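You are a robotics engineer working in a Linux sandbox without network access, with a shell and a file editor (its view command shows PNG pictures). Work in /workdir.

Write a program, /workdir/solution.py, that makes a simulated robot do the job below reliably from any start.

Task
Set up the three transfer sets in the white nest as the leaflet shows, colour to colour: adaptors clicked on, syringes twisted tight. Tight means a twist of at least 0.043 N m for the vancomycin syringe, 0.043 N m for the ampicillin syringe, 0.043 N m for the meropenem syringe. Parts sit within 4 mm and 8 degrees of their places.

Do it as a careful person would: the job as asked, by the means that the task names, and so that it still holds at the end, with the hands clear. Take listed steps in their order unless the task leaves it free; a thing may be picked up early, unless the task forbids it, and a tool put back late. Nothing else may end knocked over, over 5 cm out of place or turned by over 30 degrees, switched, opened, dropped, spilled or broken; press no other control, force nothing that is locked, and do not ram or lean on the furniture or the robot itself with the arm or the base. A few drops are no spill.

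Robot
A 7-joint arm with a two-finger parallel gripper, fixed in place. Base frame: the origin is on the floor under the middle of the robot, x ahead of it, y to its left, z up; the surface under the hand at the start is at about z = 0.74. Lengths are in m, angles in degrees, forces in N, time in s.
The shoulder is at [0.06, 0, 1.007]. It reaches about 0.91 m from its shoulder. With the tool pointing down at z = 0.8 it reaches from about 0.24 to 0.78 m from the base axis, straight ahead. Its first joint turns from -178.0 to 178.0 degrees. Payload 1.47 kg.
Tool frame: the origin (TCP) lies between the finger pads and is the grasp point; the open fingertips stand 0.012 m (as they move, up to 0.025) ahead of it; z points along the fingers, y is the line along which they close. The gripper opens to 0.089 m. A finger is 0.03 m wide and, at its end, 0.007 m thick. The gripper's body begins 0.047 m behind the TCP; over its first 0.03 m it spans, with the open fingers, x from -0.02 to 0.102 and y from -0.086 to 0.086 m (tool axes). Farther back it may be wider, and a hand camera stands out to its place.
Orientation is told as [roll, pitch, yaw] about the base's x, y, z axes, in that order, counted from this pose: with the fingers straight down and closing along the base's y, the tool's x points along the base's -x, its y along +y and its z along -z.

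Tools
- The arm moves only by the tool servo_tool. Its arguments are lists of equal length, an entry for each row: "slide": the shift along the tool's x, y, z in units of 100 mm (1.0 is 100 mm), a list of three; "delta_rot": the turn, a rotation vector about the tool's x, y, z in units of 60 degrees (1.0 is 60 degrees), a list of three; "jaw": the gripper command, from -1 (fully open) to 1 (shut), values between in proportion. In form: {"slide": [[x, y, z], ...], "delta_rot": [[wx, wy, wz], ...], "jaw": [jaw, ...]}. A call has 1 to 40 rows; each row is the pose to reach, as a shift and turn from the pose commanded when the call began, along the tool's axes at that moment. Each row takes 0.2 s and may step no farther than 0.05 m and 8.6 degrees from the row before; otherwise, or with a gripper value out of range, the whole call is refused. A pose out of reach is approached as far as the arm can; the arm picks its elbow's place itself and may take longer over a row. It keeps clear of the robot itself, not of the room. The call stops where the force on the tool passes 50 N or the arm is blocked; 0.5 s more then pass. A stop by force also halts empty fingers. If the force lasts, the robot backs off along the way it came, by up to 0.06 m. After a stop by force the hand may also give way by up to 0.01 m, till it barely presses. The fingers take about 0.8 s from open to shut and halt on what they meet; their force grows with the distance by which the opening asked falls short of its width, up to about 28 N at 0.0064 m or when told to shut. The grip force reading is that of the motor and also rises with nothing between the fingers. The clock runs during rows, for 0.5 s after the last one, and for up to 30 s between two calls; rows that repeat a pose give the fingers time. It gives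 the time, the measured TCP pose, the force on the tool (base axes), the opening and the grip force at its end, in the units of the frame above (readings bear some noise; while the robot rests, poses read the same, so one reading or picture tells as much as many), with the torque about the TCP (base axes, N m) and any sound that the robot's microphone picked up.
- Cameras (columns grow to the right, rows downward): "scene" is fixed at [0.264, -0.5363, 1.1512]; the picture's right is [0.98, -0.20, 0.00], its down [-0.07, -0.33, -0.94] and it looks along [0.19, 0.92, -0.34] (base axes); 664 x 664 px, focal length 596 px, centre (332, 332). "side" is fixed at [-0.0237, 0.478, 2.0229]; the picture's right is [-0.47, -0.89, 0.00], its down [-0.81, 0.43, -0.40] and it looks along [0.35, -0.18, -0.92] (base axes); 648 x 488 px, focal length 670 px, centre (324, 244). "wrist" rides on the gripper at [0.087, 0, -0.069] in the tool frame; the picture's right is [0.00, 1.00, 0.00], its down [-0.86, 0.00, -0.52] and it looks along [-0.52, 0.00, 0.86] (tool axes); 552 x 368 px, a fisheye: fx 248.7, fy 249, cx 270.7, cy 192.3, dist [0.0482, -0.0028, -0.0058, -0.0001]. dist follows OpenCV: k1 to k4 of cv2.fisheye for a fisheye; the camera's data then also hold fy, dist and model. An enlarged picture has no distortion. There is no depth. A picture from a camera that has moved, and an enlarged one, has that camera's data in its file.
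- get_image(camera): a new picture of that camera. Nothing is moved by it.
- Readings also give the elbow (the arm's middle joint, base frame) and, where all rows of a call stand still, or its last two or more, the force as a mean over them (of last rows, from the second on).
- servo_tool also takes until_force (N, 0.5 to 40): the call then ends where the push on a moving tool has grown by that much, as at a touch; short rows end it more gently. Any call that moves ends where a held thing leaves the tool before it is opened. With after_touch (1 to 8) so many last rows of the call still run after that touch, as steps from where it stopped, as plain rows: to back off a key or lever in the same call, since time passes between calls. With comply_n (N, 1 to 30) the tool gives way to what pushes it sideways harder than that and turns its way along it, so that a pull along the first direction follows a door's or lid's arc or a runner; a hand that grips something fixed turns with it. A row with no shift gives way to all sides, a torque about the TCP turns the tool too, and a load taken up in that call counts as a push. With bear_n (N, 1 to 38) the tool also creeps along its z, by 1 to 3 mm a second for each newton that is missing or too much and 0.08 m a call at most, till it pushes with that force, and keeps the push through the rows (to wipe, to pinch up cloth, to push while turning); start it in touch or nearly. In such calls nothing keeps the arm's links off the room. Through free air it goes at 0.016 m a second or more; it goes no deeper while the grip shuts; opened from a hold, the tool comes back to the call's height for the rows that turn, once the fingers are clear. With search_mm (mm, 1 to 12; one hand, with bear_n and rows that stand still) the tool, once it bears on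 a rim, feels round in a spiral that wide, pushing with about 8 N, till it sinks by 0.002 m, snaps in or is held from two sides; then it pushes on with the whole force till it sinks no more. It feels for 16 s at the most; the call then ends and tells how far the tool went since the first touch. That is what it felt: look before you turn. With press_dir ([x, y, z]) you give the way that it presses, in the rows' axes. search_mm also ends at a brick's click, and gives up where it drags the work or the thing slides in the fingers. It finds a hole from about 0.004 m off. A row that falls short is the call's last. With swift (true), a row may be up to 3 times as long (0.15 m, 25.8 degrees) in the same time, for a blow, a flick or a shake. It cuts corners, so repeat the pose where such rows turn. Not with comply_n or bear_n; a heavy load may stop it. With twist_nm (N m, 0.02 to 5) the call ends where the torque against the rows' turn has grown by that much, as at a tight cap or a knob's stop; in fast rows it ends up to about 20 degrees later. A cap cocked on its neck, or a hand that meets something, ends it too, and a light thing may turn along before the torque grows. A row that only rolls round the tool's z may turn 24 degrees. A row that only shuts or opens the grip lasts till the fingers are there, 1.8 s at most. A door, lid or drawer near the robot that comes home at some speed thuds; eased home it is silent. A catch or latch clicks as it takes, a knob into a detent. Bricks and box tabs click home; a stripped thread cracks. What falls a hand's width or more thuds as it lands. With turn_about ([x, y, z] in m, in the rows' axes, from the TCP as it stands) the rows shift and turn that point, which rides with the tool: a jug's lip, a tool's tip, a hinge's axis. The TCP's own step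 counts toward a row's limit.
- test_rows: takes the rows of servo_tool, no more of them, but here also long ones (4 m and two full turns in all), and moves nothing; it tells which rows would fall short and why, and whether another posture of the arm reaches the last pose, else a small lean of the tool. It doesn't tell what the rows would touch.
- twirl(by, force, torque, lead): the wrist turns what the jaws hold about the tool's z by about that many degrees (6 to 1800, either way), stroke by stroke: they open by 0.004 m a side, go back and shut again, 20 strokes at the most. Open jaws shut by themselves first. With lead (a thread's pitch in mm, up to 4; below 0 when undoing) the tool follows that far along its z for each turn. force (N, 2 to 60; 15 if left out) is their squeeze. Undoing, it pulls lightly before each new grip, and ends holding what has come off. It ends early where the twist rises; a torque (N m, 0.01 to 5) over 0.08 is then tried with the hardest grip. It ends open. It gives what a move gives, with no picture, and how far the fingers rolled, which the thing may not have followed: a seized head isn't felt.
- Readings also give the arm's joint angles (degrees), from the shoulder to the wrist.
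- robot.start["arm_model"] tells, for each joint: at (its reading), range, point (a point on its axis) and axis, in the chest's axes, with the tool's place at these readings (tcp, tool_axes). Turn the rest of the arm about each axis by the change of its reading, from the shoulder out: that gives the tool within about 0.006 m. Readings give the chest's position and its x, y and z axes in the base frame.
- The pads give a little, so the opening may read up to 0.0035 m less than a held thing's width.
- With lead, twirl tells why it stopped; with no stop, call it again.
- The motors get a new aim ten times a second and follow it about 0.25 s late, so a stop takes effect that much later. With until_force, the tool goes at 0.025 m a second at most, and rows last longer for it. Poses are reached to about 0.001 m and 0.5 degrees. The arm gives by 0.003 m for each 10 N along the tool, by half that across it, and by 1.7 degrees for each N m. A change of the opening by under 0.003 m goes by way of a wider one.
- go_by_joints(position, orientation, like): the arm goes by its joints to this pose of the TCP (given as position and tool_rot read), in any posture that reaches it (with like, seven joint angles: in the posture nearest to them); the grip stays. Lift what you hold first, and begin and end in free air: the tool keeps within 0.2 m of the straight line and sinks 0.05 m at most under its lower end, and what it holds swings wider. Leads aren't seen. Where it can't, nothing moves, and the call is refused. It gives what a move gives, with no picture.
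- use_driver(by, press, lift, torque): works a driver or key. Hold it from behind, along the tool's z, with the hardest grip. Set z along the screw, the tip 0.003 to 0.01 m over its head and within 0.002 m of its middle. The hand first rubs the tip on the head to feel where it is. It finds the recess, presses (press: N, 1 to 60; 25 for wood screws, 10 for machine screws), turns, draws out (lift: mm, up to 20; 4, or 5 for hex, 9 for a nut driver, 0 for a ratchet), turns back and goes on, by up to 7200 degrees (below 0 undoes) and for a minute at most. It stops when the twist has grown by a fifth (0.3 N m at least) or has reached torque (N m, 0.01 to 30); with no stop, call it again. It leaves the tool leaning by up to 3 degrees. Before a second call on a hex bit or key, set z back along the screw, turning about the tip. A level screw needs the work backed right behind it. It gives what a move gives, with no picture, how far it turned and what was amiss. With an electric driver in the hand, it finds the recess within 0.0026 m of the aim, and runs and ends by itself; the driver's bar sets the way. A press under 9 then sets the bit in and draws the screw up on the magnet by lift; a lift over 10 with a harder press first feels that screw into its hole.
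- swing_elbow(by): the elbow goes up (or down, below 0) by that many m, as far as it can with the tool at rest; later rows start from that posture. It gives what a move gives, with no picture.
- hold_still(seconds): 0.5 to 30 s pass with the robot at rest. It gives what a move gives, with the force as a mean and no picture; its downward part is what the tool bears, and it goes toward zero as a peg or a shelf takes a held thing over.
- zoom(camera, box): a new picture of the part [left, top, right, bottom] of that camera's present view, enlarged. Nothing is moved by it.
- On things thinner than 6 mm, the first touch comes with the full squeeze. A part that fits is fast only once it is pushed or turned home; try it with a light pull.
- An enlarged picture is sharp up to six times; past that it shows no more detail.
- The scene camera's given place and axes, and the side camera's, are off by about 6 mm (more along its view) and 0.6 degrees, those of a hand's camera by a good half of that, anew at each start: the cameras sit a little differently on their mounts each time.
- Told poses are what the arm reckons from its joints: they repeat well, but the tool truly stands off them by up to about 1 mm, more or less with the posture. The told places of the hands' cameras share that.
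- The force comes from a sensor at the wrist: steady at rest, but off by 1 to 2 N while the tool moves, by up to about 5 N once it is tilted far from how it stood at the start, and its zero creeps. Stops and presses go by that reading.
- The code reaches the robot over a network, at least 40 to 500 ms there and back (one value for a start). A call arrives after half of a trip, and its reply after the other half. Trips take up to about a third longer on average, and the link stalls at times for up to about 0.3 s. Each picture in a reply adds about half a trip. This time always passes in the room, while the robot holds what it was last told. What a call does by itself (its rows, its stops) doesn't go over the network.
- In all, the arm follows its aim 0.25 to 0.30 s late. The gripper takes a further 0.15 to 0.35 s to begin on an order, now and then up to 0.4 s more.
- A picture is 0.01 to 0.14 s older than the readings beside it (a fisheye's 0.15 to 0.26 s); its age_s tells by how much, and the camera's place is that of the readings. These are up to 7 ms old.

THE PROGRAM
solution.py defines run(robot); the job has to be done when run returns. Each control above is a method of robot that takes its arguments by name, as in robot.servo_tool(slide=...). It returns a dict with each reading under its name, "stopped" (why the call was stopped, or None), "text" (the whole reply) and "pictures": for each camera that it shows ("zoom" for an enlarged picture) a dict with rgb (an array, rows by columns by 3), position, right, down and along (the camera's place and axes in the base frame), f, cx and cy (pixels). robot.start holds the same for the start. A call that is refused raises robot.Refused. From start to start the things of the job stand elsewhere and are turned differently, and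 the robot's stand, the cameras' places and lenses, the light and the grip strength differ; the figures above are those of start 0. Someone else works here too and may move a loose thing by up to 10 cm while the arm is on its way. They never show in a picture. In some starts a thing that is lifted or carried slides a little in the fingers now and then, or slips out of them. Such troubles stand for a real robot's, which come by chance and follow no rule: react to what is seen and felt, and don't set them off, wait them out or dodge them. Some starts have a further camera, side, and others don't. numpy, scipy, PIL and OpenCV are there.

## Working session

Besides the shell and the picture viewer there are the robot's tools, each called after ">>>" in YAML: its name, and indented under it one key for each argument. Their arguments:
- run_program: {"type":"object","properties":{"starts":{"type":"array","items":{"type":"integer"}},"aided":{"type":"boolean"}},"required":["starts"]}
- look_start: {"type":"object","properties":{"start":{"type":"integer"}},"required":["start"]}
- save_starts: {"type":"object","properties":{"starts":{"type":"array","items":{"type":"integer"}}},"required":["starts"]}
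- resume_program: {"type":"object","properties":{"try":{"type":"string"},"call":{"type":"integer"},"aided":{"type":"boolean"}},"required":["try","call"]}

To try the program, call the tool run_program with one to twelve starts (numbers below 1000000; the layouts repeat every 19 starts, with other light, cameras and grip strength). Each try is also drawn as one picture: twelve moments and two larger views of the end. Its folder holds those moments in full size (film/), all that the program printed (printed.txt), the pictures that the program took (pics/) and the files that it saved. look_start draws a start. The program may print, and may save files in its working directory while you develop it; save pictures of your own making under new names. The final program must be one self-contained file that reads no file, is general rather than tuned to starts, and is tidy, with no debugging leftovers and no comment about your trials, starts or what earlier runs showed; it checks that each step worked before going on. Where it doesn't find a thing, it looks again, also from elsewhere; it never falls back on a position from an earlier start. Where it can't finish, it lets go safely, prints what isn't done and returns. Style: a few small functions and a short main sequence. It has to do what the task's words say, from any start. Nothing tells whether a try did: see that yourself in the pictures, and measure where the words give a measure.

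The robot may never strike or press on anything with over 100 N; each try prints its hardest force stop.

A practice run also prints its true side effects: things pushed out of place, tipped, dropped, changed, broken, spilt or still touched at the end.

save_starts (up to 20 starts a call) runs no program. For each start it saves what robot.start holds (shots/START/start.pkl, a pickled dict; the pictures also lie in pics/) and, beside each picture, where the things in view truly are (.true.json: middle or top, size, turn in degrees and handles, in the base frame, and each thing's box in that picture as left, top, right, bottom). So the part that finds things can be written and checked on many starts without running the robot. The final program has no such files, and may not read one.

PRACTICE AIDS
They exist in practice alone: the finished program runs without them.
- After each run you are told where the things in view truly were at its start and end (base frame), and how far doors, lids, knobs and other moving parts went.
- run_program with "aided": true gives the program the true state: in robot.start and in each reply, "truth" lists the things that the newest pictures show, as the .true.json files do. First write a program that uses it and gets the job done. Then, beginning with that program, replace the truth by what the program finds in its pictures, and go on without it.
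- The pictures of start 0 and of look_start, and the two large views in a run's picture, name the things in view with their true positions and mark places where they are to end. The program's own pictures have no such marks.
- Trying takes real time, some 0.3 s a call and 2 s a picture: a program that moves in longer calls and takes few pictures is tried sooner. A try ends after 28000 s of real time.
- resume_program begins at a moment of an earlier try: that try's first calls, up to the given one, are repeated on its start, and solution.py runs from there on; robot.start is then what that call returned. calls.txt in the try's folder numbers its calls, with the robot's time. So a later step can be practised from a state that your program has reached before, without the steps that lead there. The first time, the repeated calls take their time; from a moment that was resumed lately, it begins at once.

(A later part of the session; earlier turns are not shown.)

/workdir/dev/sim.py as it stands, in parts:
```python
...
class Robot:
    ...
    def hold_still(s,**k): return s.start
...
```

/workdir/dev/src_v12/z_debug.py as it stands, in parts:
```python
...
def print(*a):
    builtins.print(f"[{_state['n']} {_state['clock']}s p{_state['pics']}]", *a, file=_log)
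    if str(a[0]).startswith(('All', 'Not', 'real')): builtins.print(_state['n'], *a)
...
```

```bash
cd /workdir && cat src/e_plan.py src/f_look.py
```

```text
# ---------------------------------------------------------------- what stands where, and what the hand can reach

ROLLS = np.arange(0, 360, 15)
HOVER = pose((0, 0, -0.07))
SPARE = 0.014
DETOUR = 10
Grasp = collections.namedtuple("Grasp", "cost tool held width")

# Ways to hold a part: (height of the held point, its depth beyond the TCP, width, slants of the hand, cost).
# A syringe held above FLANGE_ZONE has the pads along the sides of its flange.
GRIPS = {
    "vial": [(44, 12, 42, range(0, 106, 15), 0), (44, 18, 42, (45, 60, 120), 0.5), (16, 18, 42, range(45, 136, 15), 1)],
    "adaptor": [(25.5, 18.5, 15, [0], 0), (25, 21, 15, (10, 20, 30), 0.2), (9, 19, 29, [0], 0.4), (10, 20, 29, (10, 20), 0.4),
                (8, 17, 29, range(60, 121, 15), 0), (4, 20, 29, range(75, 136, 15), 1), (38, 24, 15, (105, 120), 1.5)],
    "syringe": [(87, 10, 21, (0, 10, 20, 30), 0), (55, 10, 21, (45, 60), 0.3), (64, 10, 21, [60], 0.3),
                (55, 17, 21, [90], 0.3), (55, 21, 21, (70, 110), 0.3), (28, 21, 21, (70, 90, 110), 0.5)],
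}
FLANGE_ZONE = 70

# Ways to look at a thing: (turn of the hand's slant away from the line to the shoulder, slant, cost).
LOOKS = [(0, 0, 0), (0, 20, 0.1), (0, 40, 0.3), (0, 55, 0.5), (-70, 35, 2.5), (70, 35, 2.5)]

BELOW = {"adaptor": "vial", "syringe": "adaptor"}

# The leans at which a part can be put down on the table.
RESTS = {"vial": (0, 90), "adaptor": (0, 90, 116), "syringe": (0, 90)}

# Heights of a part's foot over the table (mm): on the rim of its seat, loosely in it, and home.
ON_RIM = {"vial": 31, "adaptor": 84, "syringe": 111}
LOOSE = {"vial": 11, "adaptor": 79.5, "syringe": 106}
SEATED = {"vial": 11, "adaptor": 74, "syringe": 103}

# How far above its place a part may stand (mm) and need no more than a press or a twist.
LEEWAY = {"vial": 3, "adaptor": 7, "syringe": 5.5}


def hand_points(opening):
    steps = [10] * 4 + [(17, 17, 8)] * 6 + [17] * 4 + [35]
    return np.concatenate([box_points(*box, step) for box, step in zip(hand_boxes(opening), steps)])


def part_points(kind):
    height, radius = np.array(PROFILE[kind]).T
    rings = [ring(np.interp(h, height, radius), h, range(0, 360, 45)) for h in np.linspace(0, height[-1], 11)]
    return np.concatenate(rings + [grid([-18, 18], [-10.5, 10.5], [FLANGE])] * (kind == "syringe")) * MM


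def anchor(kind, where):
    return where[:3, 3] + ANCHOR[kind] * MM * where[:3, 2]


def hold(height, depth, slant):
    """The tool's pose in the frame of the part that it holds."""
    return pose(height * MM * UP, x=180, y=slant) @ pose(-depth * MM * UP)


def spun(where, angles):
    return np.array([where @ pose(z=angle) for angle in angles])


def centred(held):
    """A part's pose in the tool's frame once the closing fingers have centred and squared it."""
    square = pose(held[:3, 3] * [1, 0, 1], y=pitch(held))
    return square @ pose(z=bearing(square[:3, :3].T @ held[:3, 0]))


def levelled(where):
    """The same place of a round part, with its y level."""
    return pose(where[:3, 3], z=bearing(where[:3, 2]), y=lean(where))


def free_arc(costs, start):
    """How far the hand can turn on from one of a ring of poses, up to half a turn."""
    ahead = np.isfinite(np.roll(costs, -start))[:13]
    return 15 * (np.cumprod(ahead).sum() - 1)


class Bench:
    """The known things on the table, and the choice of hand poses among them."""

    def __init__(self, arm):
        self.arm, self.fixtures, self.parts = arm, {}, {}
        self.ground, self.voids = [], []  # points where things stood on the table, and points where none was felt

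    def hole(self, colour):
        return apply(self.fixtures["nest"], HOLES[[colour]] * MM * [1, 1, 0])[0]

    def home(self, key, heights=SEATED):
        """A part's pose in the finished set."""
        return pose(self.hole(key[1]) + heights[key[0]] * MM * UP, z=bearing(self.fixtures["nest"][:3, 0]))

    def seat(self, key):
        """A part's pose when it is set loosely into the hole, or on the part below it as that stands now."""
        where, below = self.home(key, LOOSE), (BELOW.get(key[0]), key[1])
        if below in self.parts:
            where[:2, 3] = (self.parts[below] @ pose(length(below[0]) * UP))[:2, 3]
        return where

    def in_nest(self, key):
        return np.linalg.norm(self.parts[key][:2, 3] - self.hole(key[1])[:2]) < 0.009 and lean(self.parts[key]) < 45

    def is_stray(self, key):
        """Whether a part lies on the nest, but not at its place."""
        below = centre(key[0], self.parts[key]) * [1, 1, 0] + TABLE * UP
        return fixture_distance("nest", self.fixtures["nest"], below[None])[0] < 0.002 and not self.in_nest(key)

    def stack(self, colour):
        return [key for key in self.parts if key[1] == colour and self.in_nest(key)]

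    def proud(self, key):
        """How far a part stands above its place."""
        return (self.parts[key] - self.home(key))[2, 3]

    def is_home(self, key):
        return self.in_nest(key) and -3 < self.proud(key) / MM < LEEWAY[key[0]] and lean(self.parts[key]) < 12

    def askew(self, key):
        """How far a part's middle is beside its place."""
        return np.linalg.norm((centre(key[0], self.parts[key]) - self.hole(key[1]))[:2])

    def move_nest(self, nest):
        """Note a new pose of the nest; the parts in it go along."""
        for key in [key for key in self.parts if self.in_nest(key)]:
            self.parts[key] = nest @ np.linalg.inv(self.fixtures["nest"]) @ self.parts[key]
        self.fixtures["nest"] = nest

    def clearance(self, points, ignore=()):
        """How far points are from the table, the robot's column and pole, and the known things."""
        gaps = [points[..., 2] - TABLE, np.maximum(np.linalg.norm(points[..., :2], axis=-1) - 0.14, points[..., 2] - 1.05),
                np.linalg.norm(points[..., :2] - POLE, axis=-1) - 0.045]
        gaps += [fixture_distance(kind, where, points) - (0.008 if kind == "leaflet" else 0)
                 for kind, where in self.fixtures.items()]
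        gaps += [part_distance(key[0], where, points) - 0.003 for key, where in self.parts.items() if key not in ignore]
        return np.minimum.reduce(gaps)

    def room(self, tools, joints, points, ignore=()):
        """For each tool pose, the least clearance of these hand points and of the forearm."""
        links = self.arm.forward(joints)[1]
        forearm = np.linspace(links[:, 3], links[:, 5], 5, axis=1)
        hand = [self.clearance(apply(tools[i:i + 100], points), ignore).min(1) for i in range(0, len(tools), 100)]
        return np.minimum(np.concatenate(hand), self.clearance(forearm, ignore).min(1) - 0.065)

    def cost(self, tools, opening, ignore=(), ways_in=()):
        """How awkward each tool pose is, coming through the poses in `ways_in`; infinite where it can't be done."""
        total = np.zeros(len(tools))
        for poses in [tools, *ways_in]:
            left = np.flatnonzero(np.isfinite(total))
            if not len(left):
                break
            joints, fine = self.arm.solve(poses[left])
            total[left[~fine]] = np.inf
            if fine.any():
                left, joints = left[fine], joints[fine]
                room = self.room(poses[left], joints, hand_points(opening), ignore)
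                total[left] += np.where(room > 0.001, ramp(room, 0.012, 0) + 0.001 * np.abs(joints[:, 6])
                                        + 0.3 * ramp(joints[:, 3], 45, 30) + 0.2 * ramp(joints[:, 5], 20, 5)
                                        + 0.3 * (1 + poses[left, 2, 2]), np.inf)
        return total

    def grasps(self, key, nudge=(0, 0)):
        """The ways to take a part, cheapest first, with the best roll of the hand for each grip."""
        kind, where, found = key[0], self.parts[key], []
        ignore = self.stack(key[1]) if self.in_nest(key) else [key]
        for height, depth, width, slants, extra in GRIPS[kind]:
            aligned = kind == "syringe" and height > FLANGE_ZONE
            places = spun(where, (0, 180)) if aligned else spun(levelled(where), ROLLS + nudge[0])
            slants = sorted({sign * slant + nudge[1] for slant in slants for sign in (1, -1)})
            tools = places @ np.array([hold(height, depth, slant) for slant in slants])[:, None]
            costs = np.full(tools.shape[:2], np.inf)
            down = tools[..., 2, 2] < -0.4
            costs[down] = self.cost(tools[down], width * MM + SPARE, ignore, [tools[down] @ HOVER])
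            for row, options, slant in zip(costs, tools, slants):
                if np.isfinite(row.min()):
                    tool = options[row.argmin()]
                    found.append(Grasp(row.min() + extra + abs(slant) / 50, tool, centred(np.linalg.inv(tool) @ where), width * MM))
        return sorted(found, key=lambda grasp: grasp.cost)

    def placing(self, key, held, width):
        """The cost and the best pose for seating a part that is held so, and how far it can be turned there."""
        places = spun(self.seat(key), -ROLLS)
        tools = shifted(places, (SEATED[key[0]] - LOOSE[key[0]]) * MM * UP) @ np.linalg.inv(held)
        costs = self.cost(tools, width + SPARE, [key, *self.stack(key[1])], [shifted(tools, 0.05 * UP), tools @ HOVER])
        arcs = np.array([free_arc(costs, i) for i in range(len(ROLLS))]) * (key[0] == "syringe" and lean(held) > 145)
        best = (costs - arcs / 180).argmin()
        return costs[best], places[best], arcs[best]

    def choose_grasp(self, key, nudges=1):
        """The best way to take a part and its cost, which is DETOUR higher if the part can't be seated so."""
        best = None, np.inf
        for nudge in [(0, 0), *RANDOM.uniform(-7, 7, (nudges - 1, 2))]:
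            for grasp in self.grasps(key, nudge)[:8]:
                total = grasp.cost + min(self.placing(key, grasp.held, grasp.width)[0], DETOUR + 9 * ramp(lean(grasp.held), 120, 60))
                best = min(best, (grasp, total), key=lambda pair: pair[1])
            if best[0] is not None:
                break
        return best

    def seat_blocked(self, key):
        """Whether a part can't be seated even if it is held in the best way."""
        height, depth, width = GRIPS[key[0]][0][:3]
        return all(self.placing(key, np.linalg.inv(hold(height, depth, slant)), width * MM)[0] == np.inf for slant in (0, 15, 30))

    def free_spots(self):
        """Points well apart among the places where things stood, the roomiest and handiest first."""
        hull = cv2.convexHull(np.array(self.ground, np.float32)[:, :2].copy())
        spots = np.array([p for p in table_points(0.015) if cv2.pointPolygonTest(hull, p[:2], True) > 0
                          and all(np.linalg.norm((p - void)[:2]) > 0.1 for void in self.voids)])
        gaps = np.minimum.reduce([fixture_distance(k, w, spots) for k, w in self.fixtures.items()]
                                 + [part_distance(k[0], w, spots + 0.02 * UP) for k, w in self.parts.items()])
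        merit = 4 * np.minimum(gaps, 0.1) - np.abs(np.linalg.norm((spots - SHOULDER)[:, :2], axis=1) - 0.52)
        chosen = []
        for spot in spots[gaps > 0.025][np.argsort(-merit[gaps > 0.025])]:
            if all(np.linalg.norm(spot - other) > 0.04 for other in chosen):
                chosen.append(spot)
        return chosen[:14]

    def parking(self, key, held, width, avoid):
        """A free pose for a held part, away from the points in `avoid`, from which it is easy to take again."""
        body, options = part_points(key[0]), []
        for rest in RESTS[key[0]]:
            tilt = np.sign(pitch(held)) * (180 - rest) - pitch(held)
            turned = np.array([pose(z=roll, x=180, y=tilt) @ held for roll in ROLLS])
            turned[:, :3, 3] -= apply(turned, np.array([length(key[0]) / 2 * UP]))[:, 0]
            turned[:, 2, 3] -= apply(turned[0], body)[:, 2].min()
            for spot in self.free_spots():
                places = shifted(turned, spot)
                tools = shifted(places, 0.003 * UP) @ np.linalg.inv(held)
                costs = self.cost(tools, width + SPARE, [key], [tools @ HOVER]) + (places[:, :2, 2] * unit(spot[:2])).sum(1)
                costs[self.clearance(apply(places, body) + 0.005 * UP, [key]).min(1) < 0.004] = np.inf
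                costs += sum(5 * ramp(np.linalg.norm((spot - point)[:2]), 0.15, 0.05) for point in avoid)
                options += [(costs[i] + rest / 30, places[i]) for i in np.argsort(costs)[:3 if rest else 1]]
        best = np.inf, None
        for cost, where in sorted(options, key=lambda option: option[0])[:24]:
            if cost < best[0] and np.isfinite(cost):
                self.parts[key] = where
                best = min(best, (cost + min(self.choose_grasp(key)[1], 30), where), key=lambda pair: pair[0])
                del self.parts[key]
        return best[1]

    def vantages(self, point, count, distance, ignore=()):
        """Hand poses that see a point from directions as different as can be."""
        outward = bearing(point - SHOULDER)
        tools = np.array([pose(point, z=outward + aside, y=-slant) @ pose(z=roll, x=180) @ pose(-distance * UP)
                          for aside, slant, _ in LOOKS for roll in ROLLS[::2]])
        costs = self.cost(tools, 0.07, ways_in=[shifted(tools, rise * UP) for rise in (-0.01, 0.02)]) / 2
        costs += np.repeat([extra for _, _, extra in LOOKS], len(ROLLS) // 2)
        rays = unit(apply(tools, self.arm.lens)[:, 0] - point)
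        hidden = self.clearance(point + rays[:, None] * np.arange(0.03, 0.16, 0.01)[:, None], ignore).min(1)
        costs += 1.5 * ramp(hidden, 0.015, 0) + ramp(rays[:, 2], 0.87, 1)
        chosen = []
        while len(chosen) < count and np.isfinite(costs.min()):
            chosen.append(tools[costs.argmin()])
            costs = costs + 2 * ramp(rays @ rays[costs.argmin()], 0.7, 1)
        if not chosen:
            raise Trouble("there is no place to look from")
        return chosen

    def risk(self, path, points, slack):
        """How closely a way through joint postures passes the known things; infinite if it touches them."""
        joints = np.concatenate([np.linspace(a, b, int(np.abs(b - a).max() / 4) + 12) for a, b in zip(path, path[1:])])
        tools = self.arm.forward(joints)[0]
        room = self.room(tools, joints, points)
        if room.min() < min(0.003, room[0], room[-1]) - slack:
            return np.inf
        steps = np.linalg.norm(np.diff(apply(tools, points[::40]), axis=0), axis=2).max(1)
        return ramp(room[1:], 0.03, 0) ** 2 @ steps + 0.006 * len(path)

    def travel(self, goal, load=None):
        """Swing to a hand pose by the clearest way, going by raised postures if need be."""
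        arm = self.arm
        end = arm.solve(goal[None])[0][0]
        points = hand_points(arm.opening) if load is None else np.concatenate([hand_points(arm.opening), load])
        for slack in (0.001, 0.001, 0.0025, 0.004):
            vias = []
            for tool, joints in ((arm.tool, arm.joints), (goal, end)):
                raised, fine = arm.solve(np.array([shifted(tool, 0.05 * UP), shifted(tool, 0.11 * UP), tool @ HOVER]))
                folded = np.array([joints[0], -11, 0, 112, 0, 79, joints[6]])
                vias.append([[]] + [[q] for q in raised[fine]] + [[folded]] + [[q, folded] for q in raised[fine][:1]])
            best = np.inf, None
            for stops in sorted((out + back[::-1] for out in vias[0] for back in vias[1]), key=len):
                if 0.006 * (len(stops) + 2) < best[0]:
                    best = min(best, (self.risk([arm.joints, *stops, end], points, slack), stops), key=lambda pair: pair[0])
            if np.isfinite(best[0]):
                for stop in best[1]:
                    arm.swing(arm.forward(stop[None])[0][0], stop)
                return arm.swing(goal, end)
            arm.move(shifted(arm.tool, 0.04 * UP))
        raise Trouble("there is no clear way for the arm")


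# ---------------------------------------------------------------- looking

PARTS = list(itertools.product(KINDS, range(3)))
SURE = 0.45


def name(key):
    return f"{COLOURS[key[1]]} {key[0]}"


class Eyes(Bench):
    """Keeps the picture of the bench up to date with the cameras."""

    def __init__(self, robot):
        super().__init__(Arm(robot))
        self.robot, self.white, self.wide, self.mount = robot, None, None, np.zeros(6)
        self.doubts, self.unsure = collections.defaultdict(list), []
        self.first_bearing = bearing(self.arm.tool[:3, 3] - SHOULDER)

    def view(self, picture, tool, opening):
        return View(picture | {"position": apply(tool, self.arm.lens)[0]}, self.white, self.mount, tool, opening)

    def close_up(self, points, margin=18):
        """An enlarged wrist view that takes in these points, and so many pixels round them."""
        arm, size = self.arm, self.wide.rgb.shape[1::-1]
        arm.rest()
        at = self.wide.project(apply(self.wide.tool @ np.linalg.inv(arm.tool), points))
        box = np.concatenate([np.clip(at.min(0) - margin, 0, np.subtract(size, 40)), np.clip(at.max(0) + margin, 40, size)])
        return self.view(self.robot.zoom(camera="wrist", box=box.astype(int).tolist())["pictures"]["zoom"], arm.tool, arm.opening)

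    def view_of(self, key, where, margin=18):
        return self.close_up(apply(where, part_points(key[0])), margin)

    def view_of_nest(self, load=()):
        """A view of the nest, leaving out what the parts in it and the points of `load` hide."""
        nest = self.fixtures["nest"]
        covers = [apply(where, part_points(key[0]) * [1.1, 1.1, 1]) for key, where in self.parts.items() if self.in_nest(key)]
        return self.close_up(apply(nest, grid([-112, 0, 112], [-39, 39], [31]) * MM), 10).without(covers + list(load))

    def look_round(self, point, count, distance, look, ignore=()):
        """What `look` gives from each of several sides of a point."""
        self.arm.grip(0.06)
        seen = []
        for tool in self.vantages(point, count, distance, ignore):
            self.travel(tool)
            seen.append(look())
        return seen

    def work_bearings(self, attempt):
        """Directions from the shoulder that span the work, as the fixed camera shows it; wider at later attempts."""
        picture = self.robot.get_image(camera="scene")["pictures"]["scene"]
        views = [View(picture, table_colour([picture]), np.zeros(6))]
        nest = self.fixtures["nest"] if "nest" in self.fixtures else find_fixture("nest", views)
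        board = self.fixtures["board"] if "board" in self.fixtures else find_fixture("board", views, nest)
        if nest is None or board is None or attempt % 2 and len(self.fixtures) < 3:
            ends = self.first_bearing + np.array([-80, 80])
        else:
            ends = bearing(np.array([nest, board])[:, :3, 3] - SHOULDER)
            ends += np.sign(ends[1] - ends[0]) * (np.array([-5, 25]) + np.array([-1, 1]) * (0, 7, 20, 35)[attempt % 4])
        ends = ends.clip(*JOINT_LIMITS[0] + [2, -2])
        return np.linspace(*ends, max(4, int(np.ptp(ends) / 24) + 1))

    def overview(self, bearings):
        """Wide wrist views from three arcs over the table."""
        arm, shots = self.arm, []
        if abs(bearings[-1] - arm.joints[0]) < abs(bearings[0] - arm.joints[0]):
            bearings = bearings[::-1]
        for radius, slant, angles in ((0.43, 50, bearings), (0.5, 20, bearings[::-1]), (0.36, 8, bearings)):
            for angle in angles:
                tool = pose(SHOULDER + radius * heading(angle) + 1.06 * UP, z=angle, x=180, y=slant)
                if not arm.solve(tool[None])[1][0]:
                    continue
                self.travel(tool)
                arm.grip(0)
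                arm.rest()
                shots.append((self.robot.get_image(camera="wrist")["pictures"]["wrist"], arm.tool, arm.opening))
        if self.white is None:
            self.white = table_colour([shot[0] for shot in shots])
        self.wide = self.view(*shots[0])
        return [self.view(*shot).without_cloths() for shot in shots]

    def measure_nest(self, hand):
        """Measure the nest from three sides; the first time, that also shows how the camera sits on the hand."""
        rough, first = self.fixtures["nest"], not self.mount.any()
        views = self.look_round(rough[:3, 3] + 0.031 * UP, 3, 0.16 if first else 0.24, self.view_of_nest)
        nest = fit("nest", rough, views, (8, 8, 0, 0, 0, 3), hand=hand) if first else seek_nest(rough, views, [8])
        print("   nest support", round(edge_support("nest", nest, views), 2))  # DEBUG
        if edge_support("nest", nest, views) < (0.7 if first else SURE):
            self.mount *= not first
            raise Trouble("the nest is not where it seemed to be")
        self.move_nest(nest)

    def track_nest(self, views):
        """Follow the nest if it has been nudged."""
        before = self.fixtures["nest"]
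        nest = seek_nest(before, views, [5])
        votes, former = edge_votes("nest", nest, views), edge_votes("nest", before, views)
        print("   nest votes", round(votes.sum()), round(former.sum()), len(votes), ((nest - before)[:2, 3] / MM).round(1))  # DEBUG
        if (0.5 - votes).sum() > 20:
            raise Trouble("the nest has moved")
        if (votes - 0.7).sum() > 20 and votes.mean() > former.mean() + 0.25:
            self.move_nest(nest)

    def find_loose(self, views):
        """Find the parts that are not known to be in the nest."""
        self.parts = {key: where for key, where in self.parts.items() if self.is_home(key)}

        def free(points):
            gaps = [fixture_distance(kind, self.fixtures[kind], points) for kind in ("nest", "leaflet")]
            return np.minimum.reduce(gaps + [part_distance(key[0], w, points) for key, w in self.parts.items()]) > 0.006

        self.parts |= find_parts([key for key in PARTS if key not in self.parts], views, free, self.fixtures["nest"], self.doubts)

    def review(self, key):
        """Find out, from the top down, how much of a set is in the nest up to this part."""
        keys = [(kind, key[1]) for kind in KINDS[:KINDS.index(key[0]) + 1]]
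        self.parts |= {key: self.home(key) for key in keys}
        points = np.concatenate([apply(self.parts[key], part_points(key[0])) for key in keys])
        views = self.look_round(anchor(key[0], self.parts[key]), 2, 0.11, lambda: self.close_up(points), self.stack(key[1]))
        for key in keys[::-1]:
            self.parts[key], backing = measure_part(key, self.home(key), views, 3)
            print("   review", key, round(backing, 2))  # DEBUG
            if backing > SURE and self.in_nest(key):
                return {key: self.parts[key]}
            del self.parts[key]
        return {}

    def survey(self, attempt, troubled):
        """Find the fixtures and the parts; `troubled` is the part that was being worked on, if any."""
        views = self.overview(self.work_bearings(attempt))
        found = {kind: find_fixture(kind, views) for kind in ("board", "leaflet", "nest")}
        if "nest" in self.fixtures and found["nest"] is not None:
            self.move_nest(found["nest"])
        self.fixtures |= {kind: where for kind, where in found.items() if where is not None}
        if len(self.fixtures) < 3:
            raise Trouble("the nest, the board or the leaflet was not found")
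        self.find_loose(views)
        self.measure_nest(views[::2])
        topmost = self.review(troubled) if troubled else {}
        self.find_loose(views)
        self.parts |= topmost
        self.unsure = [key for key, where in self.parts.items() if lean(where) > 20 and not self.in_nest(key)]
        if not self.ground:
            self.ground += [where[:3, 3] for where in self.parts.values()]
            self.ground += [p for where in self.fixtures.values() for p in apply(where, grid([-0.1, 0.1], [-0.04, 0.04], [0]))]

    def inspect(self, key):
        """Look at a part from two sides and measure it, and the nest too if the part is in there."""
        rough, nested = self.parts[key], self.in_nest(key)
        for margin, needed in ((18, SURE), (70, 0.85 * SURE)):
            views, nest_views = zip(*self.look_round(
                anchor(key[0], rough), 2, 0.11, lambda: (self.view_of(key, rough, margin), nested and self.view_of_nest()),
                self.stack(key[1]) if nested else [key]))
            if nested:
                self.track_nest(nest_views)
            where, backing = measure_part(key, rough, views)
            print("   backing", key, round(backing, 2))  # DEBUG
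            if backing > needed:
                self.parts[key] = where
                return list(views)
        self.doubts[key].append(anchor(key[0], self.parts.pop(key)))
        raise Trouble(f"the {name(key)} is not where it was thought to be")
```

```bash
cd /workdir && cat > dev/probe171.py <<'EOF'
import numpy as np
def run(robot):
    s = robot.start
    print({k: v for k, v in s.items() if k not in ('pictures', 'truth', 'arm_model', 'text')})
    print(s.get('text'))
    r = robot.get_image(camera='scene')
    for t in r.get('truth') or []:
        if 'ampi' in t['name'] or 'green' in t['name']: print({k: v for k, v in t.items() if k != 'box'})
    robot.get_image(camera='wrist')
    robot.zoom(camera='wrist', box=[170, 120, 370, 320])
    r = robot.hold_still(seconds=1)
    print(r['text'])
EOF
cp dev/probe171.py solution.py
```

```text
(no output)
```

>>> resume_program:
  try: "045_start171"
  call: 490
  aided: true

```text
start 171: the program ran to its end; ended at 902 s after 4 calls; force stops 0; side effects: dock syringe1 is still touched; picture: runs/046_start171/film.png
truly, at the start (base frame, m): vial nest middle [0.468, 0.022, 0.755], turned -176.0 degrees; open vancomycin vial middle [0.429, 0.159, 0.776], turned -133.0 degrees; open ampicillin vial middle [0.428, 0.531, 0.776], turned -113.0 degrees; open meropenem vial middle [0.551, 0.163, 0.776], turned -167.0 degrees; blue vial adaptor middle [0.333, 0.262, 0.758], turned -158.0 degrees; vancomycin syringe middle [0.625, 0.53, 0.797], turned 11.0 degrees; green vial adaptor middle [0.422, 0.423, 0.764], turned 21.0 degrees; ampicillin syringe middle [0.717, 0.473, 0.797], turned -167.0 degrees; red vial adaptor middle [0.634, 0.315, 0.761], turned 115.0 degrees; meropenem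 syringe middle [0.464, 0.314, 0.803], turned -169.0 degrees; transfer set board middle [0.52, 0.375, 0.763], turned -90.0 degrees
truly, at the end (base frame, m): vial nest middle [0.468, 0.022, 0.755], turned -176.0 degrees; open vancomycin vial middle [0.544, 0.021, 0.787], turned 84.0 degrees; open ampicillin vial middle [0.468, 0.016, 0.787], turned -170.0 degrees; open meropenem vial middle [0.394, 0.01, 0.787], turned 67.0 degrees; blue vial adaptor middle [0.544, 0.021, 0.832], turned 42.0 degrees; vancomycin syringe middle [0.544, 0.021, 0.9], turned -176.0 degrees; green vial adaptor middle [0.468, 0.016, 0.832], turned -36.0 degrees; ampicillin syringe middle [0.464, 0.018, 0.908], turned 151.0 degrees; red vial adaptor middle [0.394, 0.01, 0.832], turned -178.0 degrees; meropenem syringe middle [0.394, 0.01, 0.9], turned 5.0 degrees; transfer batch leaflet middle [0.762, 0.141, 0.873], turned -90.0 degrees; transfer set board middle [0.52, 0.375, 0.763], turned -90.0 degrees
{'stopped': None, 'clock': 899.3, 'position': [0.4668, 0.0165, 0.9413], 'tool_rot': [0.1, 27.1, 150.9], 'force': [0.0, -1.2, 5.5], 'moment': [0.06, -0.09, 0.06], 'gripper_width': 0.0209, 'grasp_force': 28.0, 'joint angles': [-20.3, -26.5, 28.2, 153.2, -7.8, 28.7, 42.9], 'elbow': [-0.0151, 0.054, 1.29], "joints allow a turn about the tool's z of": [180.0, -250.0], 'chest position': [-0.0001, -0.0002, 1.007], 'chest axes': [[1.0, 0.0, 0.0001], [0.0, 1.0, 0.0], [-0.0001, 0.0, 1.0]]}
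clock: 899.3
position: [0.4668, 0.0165, 0.9413]
tool_rot: [0.1, 27.1, 150.9]
force: [0.0, -1.2, 5.5]
moment: [0.06, -0.09, 0.06]
gripper_width: 0.0209
grasp_force: 28.0
joint angles: [-20.3, -26.5, 28.2, 153.2, -7.8, 28.7, 42.9]
elbow: [-0.0151, 0.054, 1.29]
joints allow a turn about the tool's z of: [180.0, -250.0]
chest position: [-0.0001, -0.0002, 1.007]
chest axes: [[1.0, 0.0, 0.0001], [0.0, 1.0, 0.0], [-0.0001, 0.0, 1.0]]
{'name': 'open ampicillin vial', 'centre': [0.468, 0.016, 0.787], 'size': [0.042, 0.042, 0.073], 'yaw': -170.0, 'tilt': 0, 'foot_top_z': [0.751, 0.824]}
{'name': 'green vial adaptor', 'centre': [0.468, 0.016, 0.832], 'size': [0.029, 0.029, 0.037], 'yaw': -36.0, 'tilt': 0, 'foot_top_z': [0.814, 0.851]}
{'name': 'ampicillin syringe', 'centre': [0.464, 0.018, 0.908], 'size': [0.036, 0.021, 0.114], 'yaw': 151.0, 'tilt': 1, 'foot_top_z': [0.85, 0.965]}
clock: 902.3
position: [0.4668, 0.0166, 0.9413]
tool_rot: [0.1, 27.1, 150.9]
force: [-0.2, -1.1, 4.7]
mean force: [-0.25, -0.88, 5.01]
moment: [0.1, -0.12, 0.08]
gripper_width: 0.0209
grasp_force: 27.9
joint angles: [-20.3, -26.5, 28.2, 153.1, -7.7, 28.8, 42.9]
elbow: [-0.0151, 0.054, 1.29]
chest position: [-0.0001, -0.0002, 1.007]
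chest axes: [[1.0, 0.0, 0.0001], [0.0, 1.0, 0.0], [-0.0001, 0.0, 1.0]]
```

```bash
cd /workdir && cp /tmp/final_v12.py solution.py && cat src/c_fit.py && cat runs/045_start171/pics/535_zoom.json && ls dev
```

```text
# ---------------------------------------------------------------- measuring things by their edges

# Edges of the round parts: circles as (height, radius) and flanks as (from, to, radius).
CIRCLES = {"vial": [(72.1, 10.1), (73.3, 4.5), (64.6, 10.1), (47.8, 21.1), (34.6, 21)],
           "adaptor": [(0.6, 14.5), (14.2, 14.5), (16.5, 7.6), (28.3, 7.5), (36, 3.8)],
           "syringe": [(113.7, 10.7), (95.4, 10.7), (73.2, 10.6)]}
FLANK_LINES = {"vial": [(64, 73, 10), (10, 47, 21)],
               "adaptor": [(0, 14, 14.6), (17, 29, 7.5)],
               "syringe": [(14, 96, 10.5)]}
FLANGE = 99.3

# Circles (height, radius) on the parts that have the set's colour, and circles that have no colour.
COLOURED = {"vial": [(73.2, 7), (68.5, 10.2)], "adaptor": [(4, 14.7), (10, 14.7), (17.2, 10.5)],
            "syringe": [(77, 10.7), (92, 10.7)]}
PLAIN = {"vial": [(73.2, 2.5), (61, 13.5)], "adaptor": [(23, 7.7), (29.2, 5.7), (33, 4.1), (37.2, 2)],
         "syringe": [(114.2, 7), (60, 10.7)]}


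def circle(centre, radius):
    angles = np.linspace(0, 360, int(3 * radius) + 8, endpoint=False)
    return np.hstack([ring(radius, 0, angles) + centre, heading(angles + 90)])


def circles(table):
    return [circle(height * UP, radius) for height, radius in table]


def line(start, end):
    start, end = np.array(start, float), np.array(end, float)
    points = np.linspace(start, end, int(np.linalg.norm(end - start) / 2) + 2)[1:-1]
    return np.hstack([points, 0 * points + unit(end - start)])


def rectangle(centre, length, width):
    corners = np.array([(-1, -1, 0), (1, -1, 0), (1, 1, 0), (-1, 1, 0)]) * [length / 2, width / 2, 0] + centre
    return [line(corners[i - 1], corners[i]) for i in range(4)]


FIXED_EDGES = {
    "nest": [circle(hole, 21.7) for hole in HOLES] + rectangle((0, 0, 31), 223.8, 78)
            + [edge for x in HOLES[:, 0] for edge in rectangle((x, -28, 31), 62.2, 15.8)],
    "shut fingers": [line((12, side * y0, z0), (12, side * y1, z1)) for side in (-1, 1) for y0, z0, y1, z1 in
                     [(6.33, 9, 6.33, 26), (12.32, -6, 12.32, 8), (6.5, 8.7, 12.5, 8.7), (1, 26.8, 6, 26.8)]],
}


def shown(kind, where, view, curves):
    """The points of a thing's curves that a view shows, and their tangents, in the thing's frame."""
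    curves = np.concatenate(curves)
    if kind in KINDS:
        eye = apply(np.linalg.inv(where), view.eye[None])[0] / MM
        ray = curves[:, None, :3] + unit(eye - curves[:, :3])[:, None] * np.arange(2, 90, 1.5)[:, None]
        inside = np.hypot(ray[..., 0], ray[..., 1]) < np.interp(ray[..., 2], *np.array(PROFILE[kind]).T, 0, 0) - 0.3
        if kind == "syringe":
            inside |= (np.abs(ray - 98.2 * UP) < [18, 10.5, 1]).all(-1)
        curves = curves[~inside.any(1)]
    if kind != "shut fingers":
        curves = curves[view.maps[view.pixels(apply(where, curves[:, :3] * MM)) + (SEEN,)] > 0]
    return curves[:, :3] * MM, curves[:, 3:]


def outline(kind, where, view, flange):
    """A thing's edge points in its own frame, their pixels, and the pixel steps for a metre across the edges."""
    if kind in KINDS:
        eye = apply(np.linalg.inv(where), view.eye[None])[0] / MM
        curves = circles(CIRCLES[kind]) + rectangle(FLANGE * UP, 36.3, 21.3) * (flange and kind == "syringe")
        for low, high, radius in FLANK_LINES[kind]:
            graze = np.degrees(np.arccos(min(radius / np.hypot(*eye[:2]), 1)))
            curves += [line(p + low * UP, p + high * UP) for p in ring(radius, 0, bearing(eye) + np.array([graze, -graze]))]
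    local, tangent = shown(kind, where, view, curves if kind in KINDS else FIXED_EDGES[kind])
    points = apply(where, local)
    at = view.project(points)
    normal = unit(view.project(apply(where, local + 0.1 * MM * tangent)) - at)[:, ::-1] * [1, -1]
    return local, at, normal * view.camera["f"] / np.linalg.norm(points - view.eye, axis=1)[:, None]


def contrast(view, spots, step):
    """How much the picture changes over these spots, from a step before them to a step after."""
    if not len(spots):
        return spots[..., 0]
    before, after = (cv2.remap(view.rgb, (spots + way * step).astype(np.float32), None, cv2.INTER_LINEAR,
                               borderMode=cv2.BORDER_REPLICATE) for way in (-1, 1))
    change = (after - before) / (0.4 + (after + before).mean(2, keepdims=True) / 2)
    return np.linalg.norm(3 * change - 2.4 * change.mean(2, keepdims=True), axis=2)


def match_edges(kind, where, view, reach, flange=True):
    """For each edge point: the strongest edge in the picture within `reach` across it."""
    local, at, across = outline(kind, where, view, flange)
    offsets = np.linspace(-reach, reach, 41)
    strength = contrast(view, at[:, None] + across[:, None] * offsets[:, None], 1.2 * unit(across)[:, None])
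    best = (strength * np.exp(-(offsets / reach) ** 2)).argmax(1)
    weight = ramp(strength[np.arange(len(best)), best] - strength.min(1), 0.025, 0.15)
    return local, at + across * offsets[best, None], across / (across ** 2).sum(1, keepdims=True), weight


def edge_votes(kind, where, views):
    """For each edge point: near 1 if the picture changes across it and not along it, about 0 by chance."""
    votes = []
    for view in views:
        _, at, across = outline(kind, where, view, True)
        along = across[:, None, ::-1] * [1, -1]
        spots = at[:, None] + along * np.linspace(-0.6, 0.6, 5)[:, None] * MM
        over, beside = ((contrast(view, spots, 0.45 * MM * step) ** 2).mean(1) for step in (across[:, None], along))
        votes.append((over - beside) / (over + beside + 0.03 ** 2))
    return np.concatenate(votes)


def edge_support(kind, where, views):
    votes = edge_votes(kind, where, views)
    return votes.sum() / (max(len(votes), 90 * len(views)) + 10)


def colour_support(kind, colour, where, views):
    """The lesser of two shares: of a part's coloured points, and of its plain points, that look so."""
    shares = []
    for table, wanted in ((COLOURED, 255), (PLAIN, 0)):
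        points = [apply(where, shown(kind, where, view, circles(table[kind]))[0]) for view in views]
        values = np.concatenate([view.maps[view.pixels(p) + (colour,)] for view, p in zip(views, points)])
        shares.append(1 - np.abs(values / 255 - wanted / 255).sum() / (len(values) + 6))
    return min(shares)


def support(key, where, views):
    """How well the edges and the colours in the views bear out a part at this pose."""
    return edge_support(key[0], where, views) * ramp(colour_support(*key, where, views), 0.15, 0.35)


def fit(kind, where, views, freedom, about=None, flange=True, hand=None):
    """The pose that lays a thing's outline on the edges in the views.

    `freedom` tells how far it may shift along (mm) and turn about the axes of the frame `about`.
    With `hand`, views of the shut fingers, the camera's mount is corrected too; as the views then
    disagree at first, the thing is sought in each of them alone.
    """
    about = where if about is None else about
    scale = np.concatenate([np.array(freedom[:3]) * MM, np.radians(freedom[3:])])

    def sights(x):
        change = pose(x[:3] * scale[:3])
        change[:3, :3] = Rotation.from_rotvec(x[3:6] * scale[3:]).as_matrix()
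        now = about @ change @ np.linalg.inv(about) @ where
        if hand:
            views[0].mount[:] = x[6:] * np.repeat([0.003, 0.006], 3)
        fingers = [("shut fingers", view.tool, view) for view in hand] if hand and reach < 0.0028 else []
        return [(kind, now, view) for view in views] + fingers

    def misses(x):
        return np.concatenate([((view.project(apply(now, local)) - target) * across).sum(1)
                               for (_, now, view), (local, target, across, _) in zip(sights(x), matches)])

    x = np.zeros(12 if hand else 6)
    matches = hand and [match_edges(kind, seek_nest(where, [view], (9, 17), 5), view, MM) for view in views]
    for reach in np.array([8, 6, 4] * (kind == "nest") + [3, 2.5, 2, 1.5, 1, 1]) * MM:
        if not hand or reach < 0.005:
            matches = [match_edges(*sight, reach, flange) for sight in sights(x)]
        weight = np.concatenate([m[3] for m in matches])
        for _ in range(2):
            trust = np.sqrt(weight / (1 + (misses(x) / (0.3 * reach)) ** 2)) / (0.8 * MM)
            x = least_squares(lambda y: np.concatenate([misses(y) * trust, y]), x, max_nfev=3).x
    return sights(x)[0][1]


def seek_nest(rough, views, distances, rise=0):
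    """The best fit of the nest from a rough pose and from poses at these distances (mm) round it."""
    shifts = np.concatenate([[0 * UP]] + [ring(distance, 0, ROUND) for distance in distances]) * MM
    fits = [fit("nest", rough @ pose(shift), views, (distances[0], distances[0], rise, 0, 0, distances[0] / 3)) for shift in shifts]
    return max(fits, key=lambda where: edge_votes("nest", where, views).sum())


def with_flange(where, views):
    """A syringe's pose, turned so that its x lies along the finger flange."""
    def strength(turned):
        matches = [match_edges("syringe", turned, view, 0.8 * MM) for view in views]
        return np.concatenate([weight[local[:, 2] == FLANGE * MM] for local, _, _, weight in matches] + [[0]]).mean()

    return max((where @ pose(z=angle) for angle in range(0, 180, 5)), key=strength)


def refit(key, starts, views, freedom, about=None):
    """The best of the fits from several starting poses, and its support."""
    fits = [fit(key[0], start, views, freedom, start @ pose(ANCHOR[key[0]] * MM * UP) if about is None else about)
            for start in starts]
    return max(((where, support(key, where, views)) for where in fits), key=lambda pair: pair[1])


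def grain(view, point):
    """The picture's gradients near a point as complex numbers: the angle doubled, the size 1 on a clean edge."""
    gradient = cv2.Sobel(view.rgb, -1, 1, 0) + 1j * cv2.Sobel(view.rgb, -1, 0, 1)
    square, power = (gradient ** 2).sum(2), (np.abs(gradient) ** 2).sum(2)
    pixels = MM * view.camera["f"] / np.linalg.norm(point - view.eye)
    blurred = cv2.GaussianBlur(np.dstack([square.real, square.imag, power]), (0, 0), 1.2 * pixels)
    return (blurred[..., 0] + 1j * blurred[..., 1]) / (blurred[..., 2] + 0.02 / pixels ** 2) * (view.maps[..., SEEN] > 0)


def flank_agreement(kind, guesses, views, grains):
    """How well the flanks of each guess (foot, axis) run along edges in the views."""
    low, high, radius = np.array(FLANK_LINES[kind][kind == "vial"]) * MM
    middle = guesses[:, None, :3] + np.linspace(low, high, 9)[:, None] * guesses[:, None, 3:]
    total = 0
    for (view, field), side in itertools.product(zip(views, grains), (-radius, radius)):
        flank = middle + side * unit(np.cross(guesses[:, 3:], view.eye - guesses[:, :3]))[:, None]
        way = unit(view.project(flank[:, -1]) - view.project(flank[:, 0])) @ [1, -1j]
        total -= (field[view.pixels(flank)].mean(1) * way ** 2).real
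    return total / (2 * len(views))


def measure_part(key, rough, views, attempts=16):
    """A part's exact pose from close views, and its support; the search widens until the part is found."""
    kind, height = key[0], ANCHOR[key[0]] * MM
    grains = [grain(view, anchor(kind, rough)) for view in views]

    def score(guesses):
        return agreement(*key, by_foot(kind, guesses), views) + 0.7 * flank_agreement(kind, by_foot(kind, guesses), views, grains)

    best, spread = (rough, -1), np.repeat([0.002, 0.05], 3)
    for attempt in range(attempts):
        guess = np.concatenate([anchor(kind, rough), rough[:3, 2]])
        if attempt:
            guesses = guess + RANDOM.normal(size=(4500, 6)) * spread * min(attempt, 6)
            if attempt % 2 == 0:
                guesses[:, 3:] = unit(RANDOM.normal(size=(4500, 3)))
                guesses[:, :3] += RANDOM.random((4500, 1)) * (kind == "vial") * 0.03 * (guesses[:, 3:] - rough[:3, 2])
            guess = best_guess(score, guesses, spread, 4)[1]
            guess += RANDOM.normal(size=6) * spread * (attempt // 4) / 2
        if attempt % 4 == 1 and unit(guess[3:])[2] > 0.9:
            guess[3:] = UP
        start = part_pose(*by_foot(kind, guess[None]).reshape(2, 3))
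        start = fit(kind, start, views, (4, 4, 4, 10, 10, 0), start @ pose(height * UP), flange=False)
        if kind == "syringe":
            start = with_flange(start, views)
        either_way = [start, start @ pose(15 * MM * UP, x=180)] if kind == "adaptor" and lean(start) > 30 else [start]
        best = max(best, refit(key, either_way, views, (3, 3, 3, 8, 8, 8 * (kind == "syringe"))), key=lambda pair: pair[1])
        if best[1] > (0.72 if attempt < 3 else 0.62):
            break
    return best


def measure_held(key, tool, held, views):
    """A held part's pose in the tool's frame: as before, unless it has slid or swung between the pads.

    A slide does not show where the camera looks along the part.
    """
    where, slant, spin = tool @ held, pitch(held), 2 * (key[0] == "syringe")
    middle, pads = (tool @ pose(point, y=slant) for point in (centre(key[0], held), 0.012 * UP))
    side_on = abs(unit(views[0].eye - middle[:3, 3]) @ where[:3, 2]) < 0.95
    sliding, swinging = (0.2, 0.3, 3 * side_on, 0.5, 0.4, spin), (1, 0.3, 0.7 * side_on, 0.5, 4, spin)
    slid = [where @ pose(slide * MM * UP) for slide in (range(-21, 16, 3) if side_on else [0])]
    swung = [pivot @ pose(y=turn) @ np.linalg.inv(pivot) @ where for pivot in (middle, pads) for turn in range(-40, 41, 5)]
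    best, backing = refit(key, [where], views, sliding, middle)
    for starts, freedom, gain in ((slid, sliding, 0.05), (swung, swinging, 0.15)):
        if backing < 0.78:
            other, value = refit(key, starts, views, freedom, middle)
            if value > backing + gain:
                best, backing = refit(key, [other], views, freedom, middle)
    print("   in hand", round(backing, 2), ((best - where)[:3, 3] / MM).round(1), round(pitch(np.linalg.inv(tool) @ best) - slant, 1))  # DEBUG
    return np.linalg.inv(tool) @ best if backing > 0.35 else held
{"position": [0.502, 0.0187, 1.0808], "right": [0.0831, -0.9965, -0.0017], "down": [-0.9964, -0.0831, 0.0133], "along": [-0.0134, 0.0006, -0.9999], "f": 853.3, "cx": 248.5, "cy": -23.3, "age_s": 0.229}aid.py
b1.py
b2.py
b2s.py
b3.py
b4.py
b5.py
ba.py
base.py
bk.py
build.sh
c1.py
c15.pk
c2.py
c21.pk
c24.pk
data.py
e1.py
e2.py
e3.py
e4.py
e5.py
e6.py
e7.py
e8.py
e9.py
ed.py
ev.sh
final.sh
kin.py
lay.py
layouts.pk
lg.sh
lib.py
mklay.py
mkset.py
mont.py
mounts.pk
mounts2.pk
pk.py
pm.py
probe171.py
quiet.py
rect.py
set.pk
sim.py
sim2.py
sim3.py
sim4.py
src_v1
src_v10
src_v11
src_v12
src_v2
src_v3
src_v4
src_v6
src_v7
src_v8
src_v9
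st.py
sv.py
t1.py
t10.py
t11.py
t12.py
t13.py
t14.py
t15.py
t16.py
t17.py
t18.py
t19.py
t2.py
t20.py
t21.py
t22.py
t23.py
t24.py
t25.py
t26.py
t3.py
t4.py
t5.py
t6.py
t7.py
t8.py
t9.py
tw.sh
```

```bash
cd /workdir && ls runs/046_start171/pics; python3 - <<'EOF'
import cv2, numpy as np, glob
fs=['runs/045_start171/pics/535_zoom.png','runs/045_start171/pics/428_zoom.png','runs/045_start171/pics/322_zoom.png']+sorted(glob.glob('runs/046_start171/pics/*zoom.png'))[-1:]
ims=[cv2.imread(f) for f in fs]
print([i.shape for i in ims])
ims=[cv2.resize(i,(int(i.shape[1]*480/i.shape[0]),480)) for i in ims]
cv2.imwrite('/tmp/m.png',np.hstack(ims))
EOF
```

```text
542_scene.json
542_scene.png
543_wrist.json
543_wrist.png
544_zoom.json
544_zoom.png
[(552, 552, 3), (552, 552, 3), (552, 552, 3), (552, 552, 3)]
```

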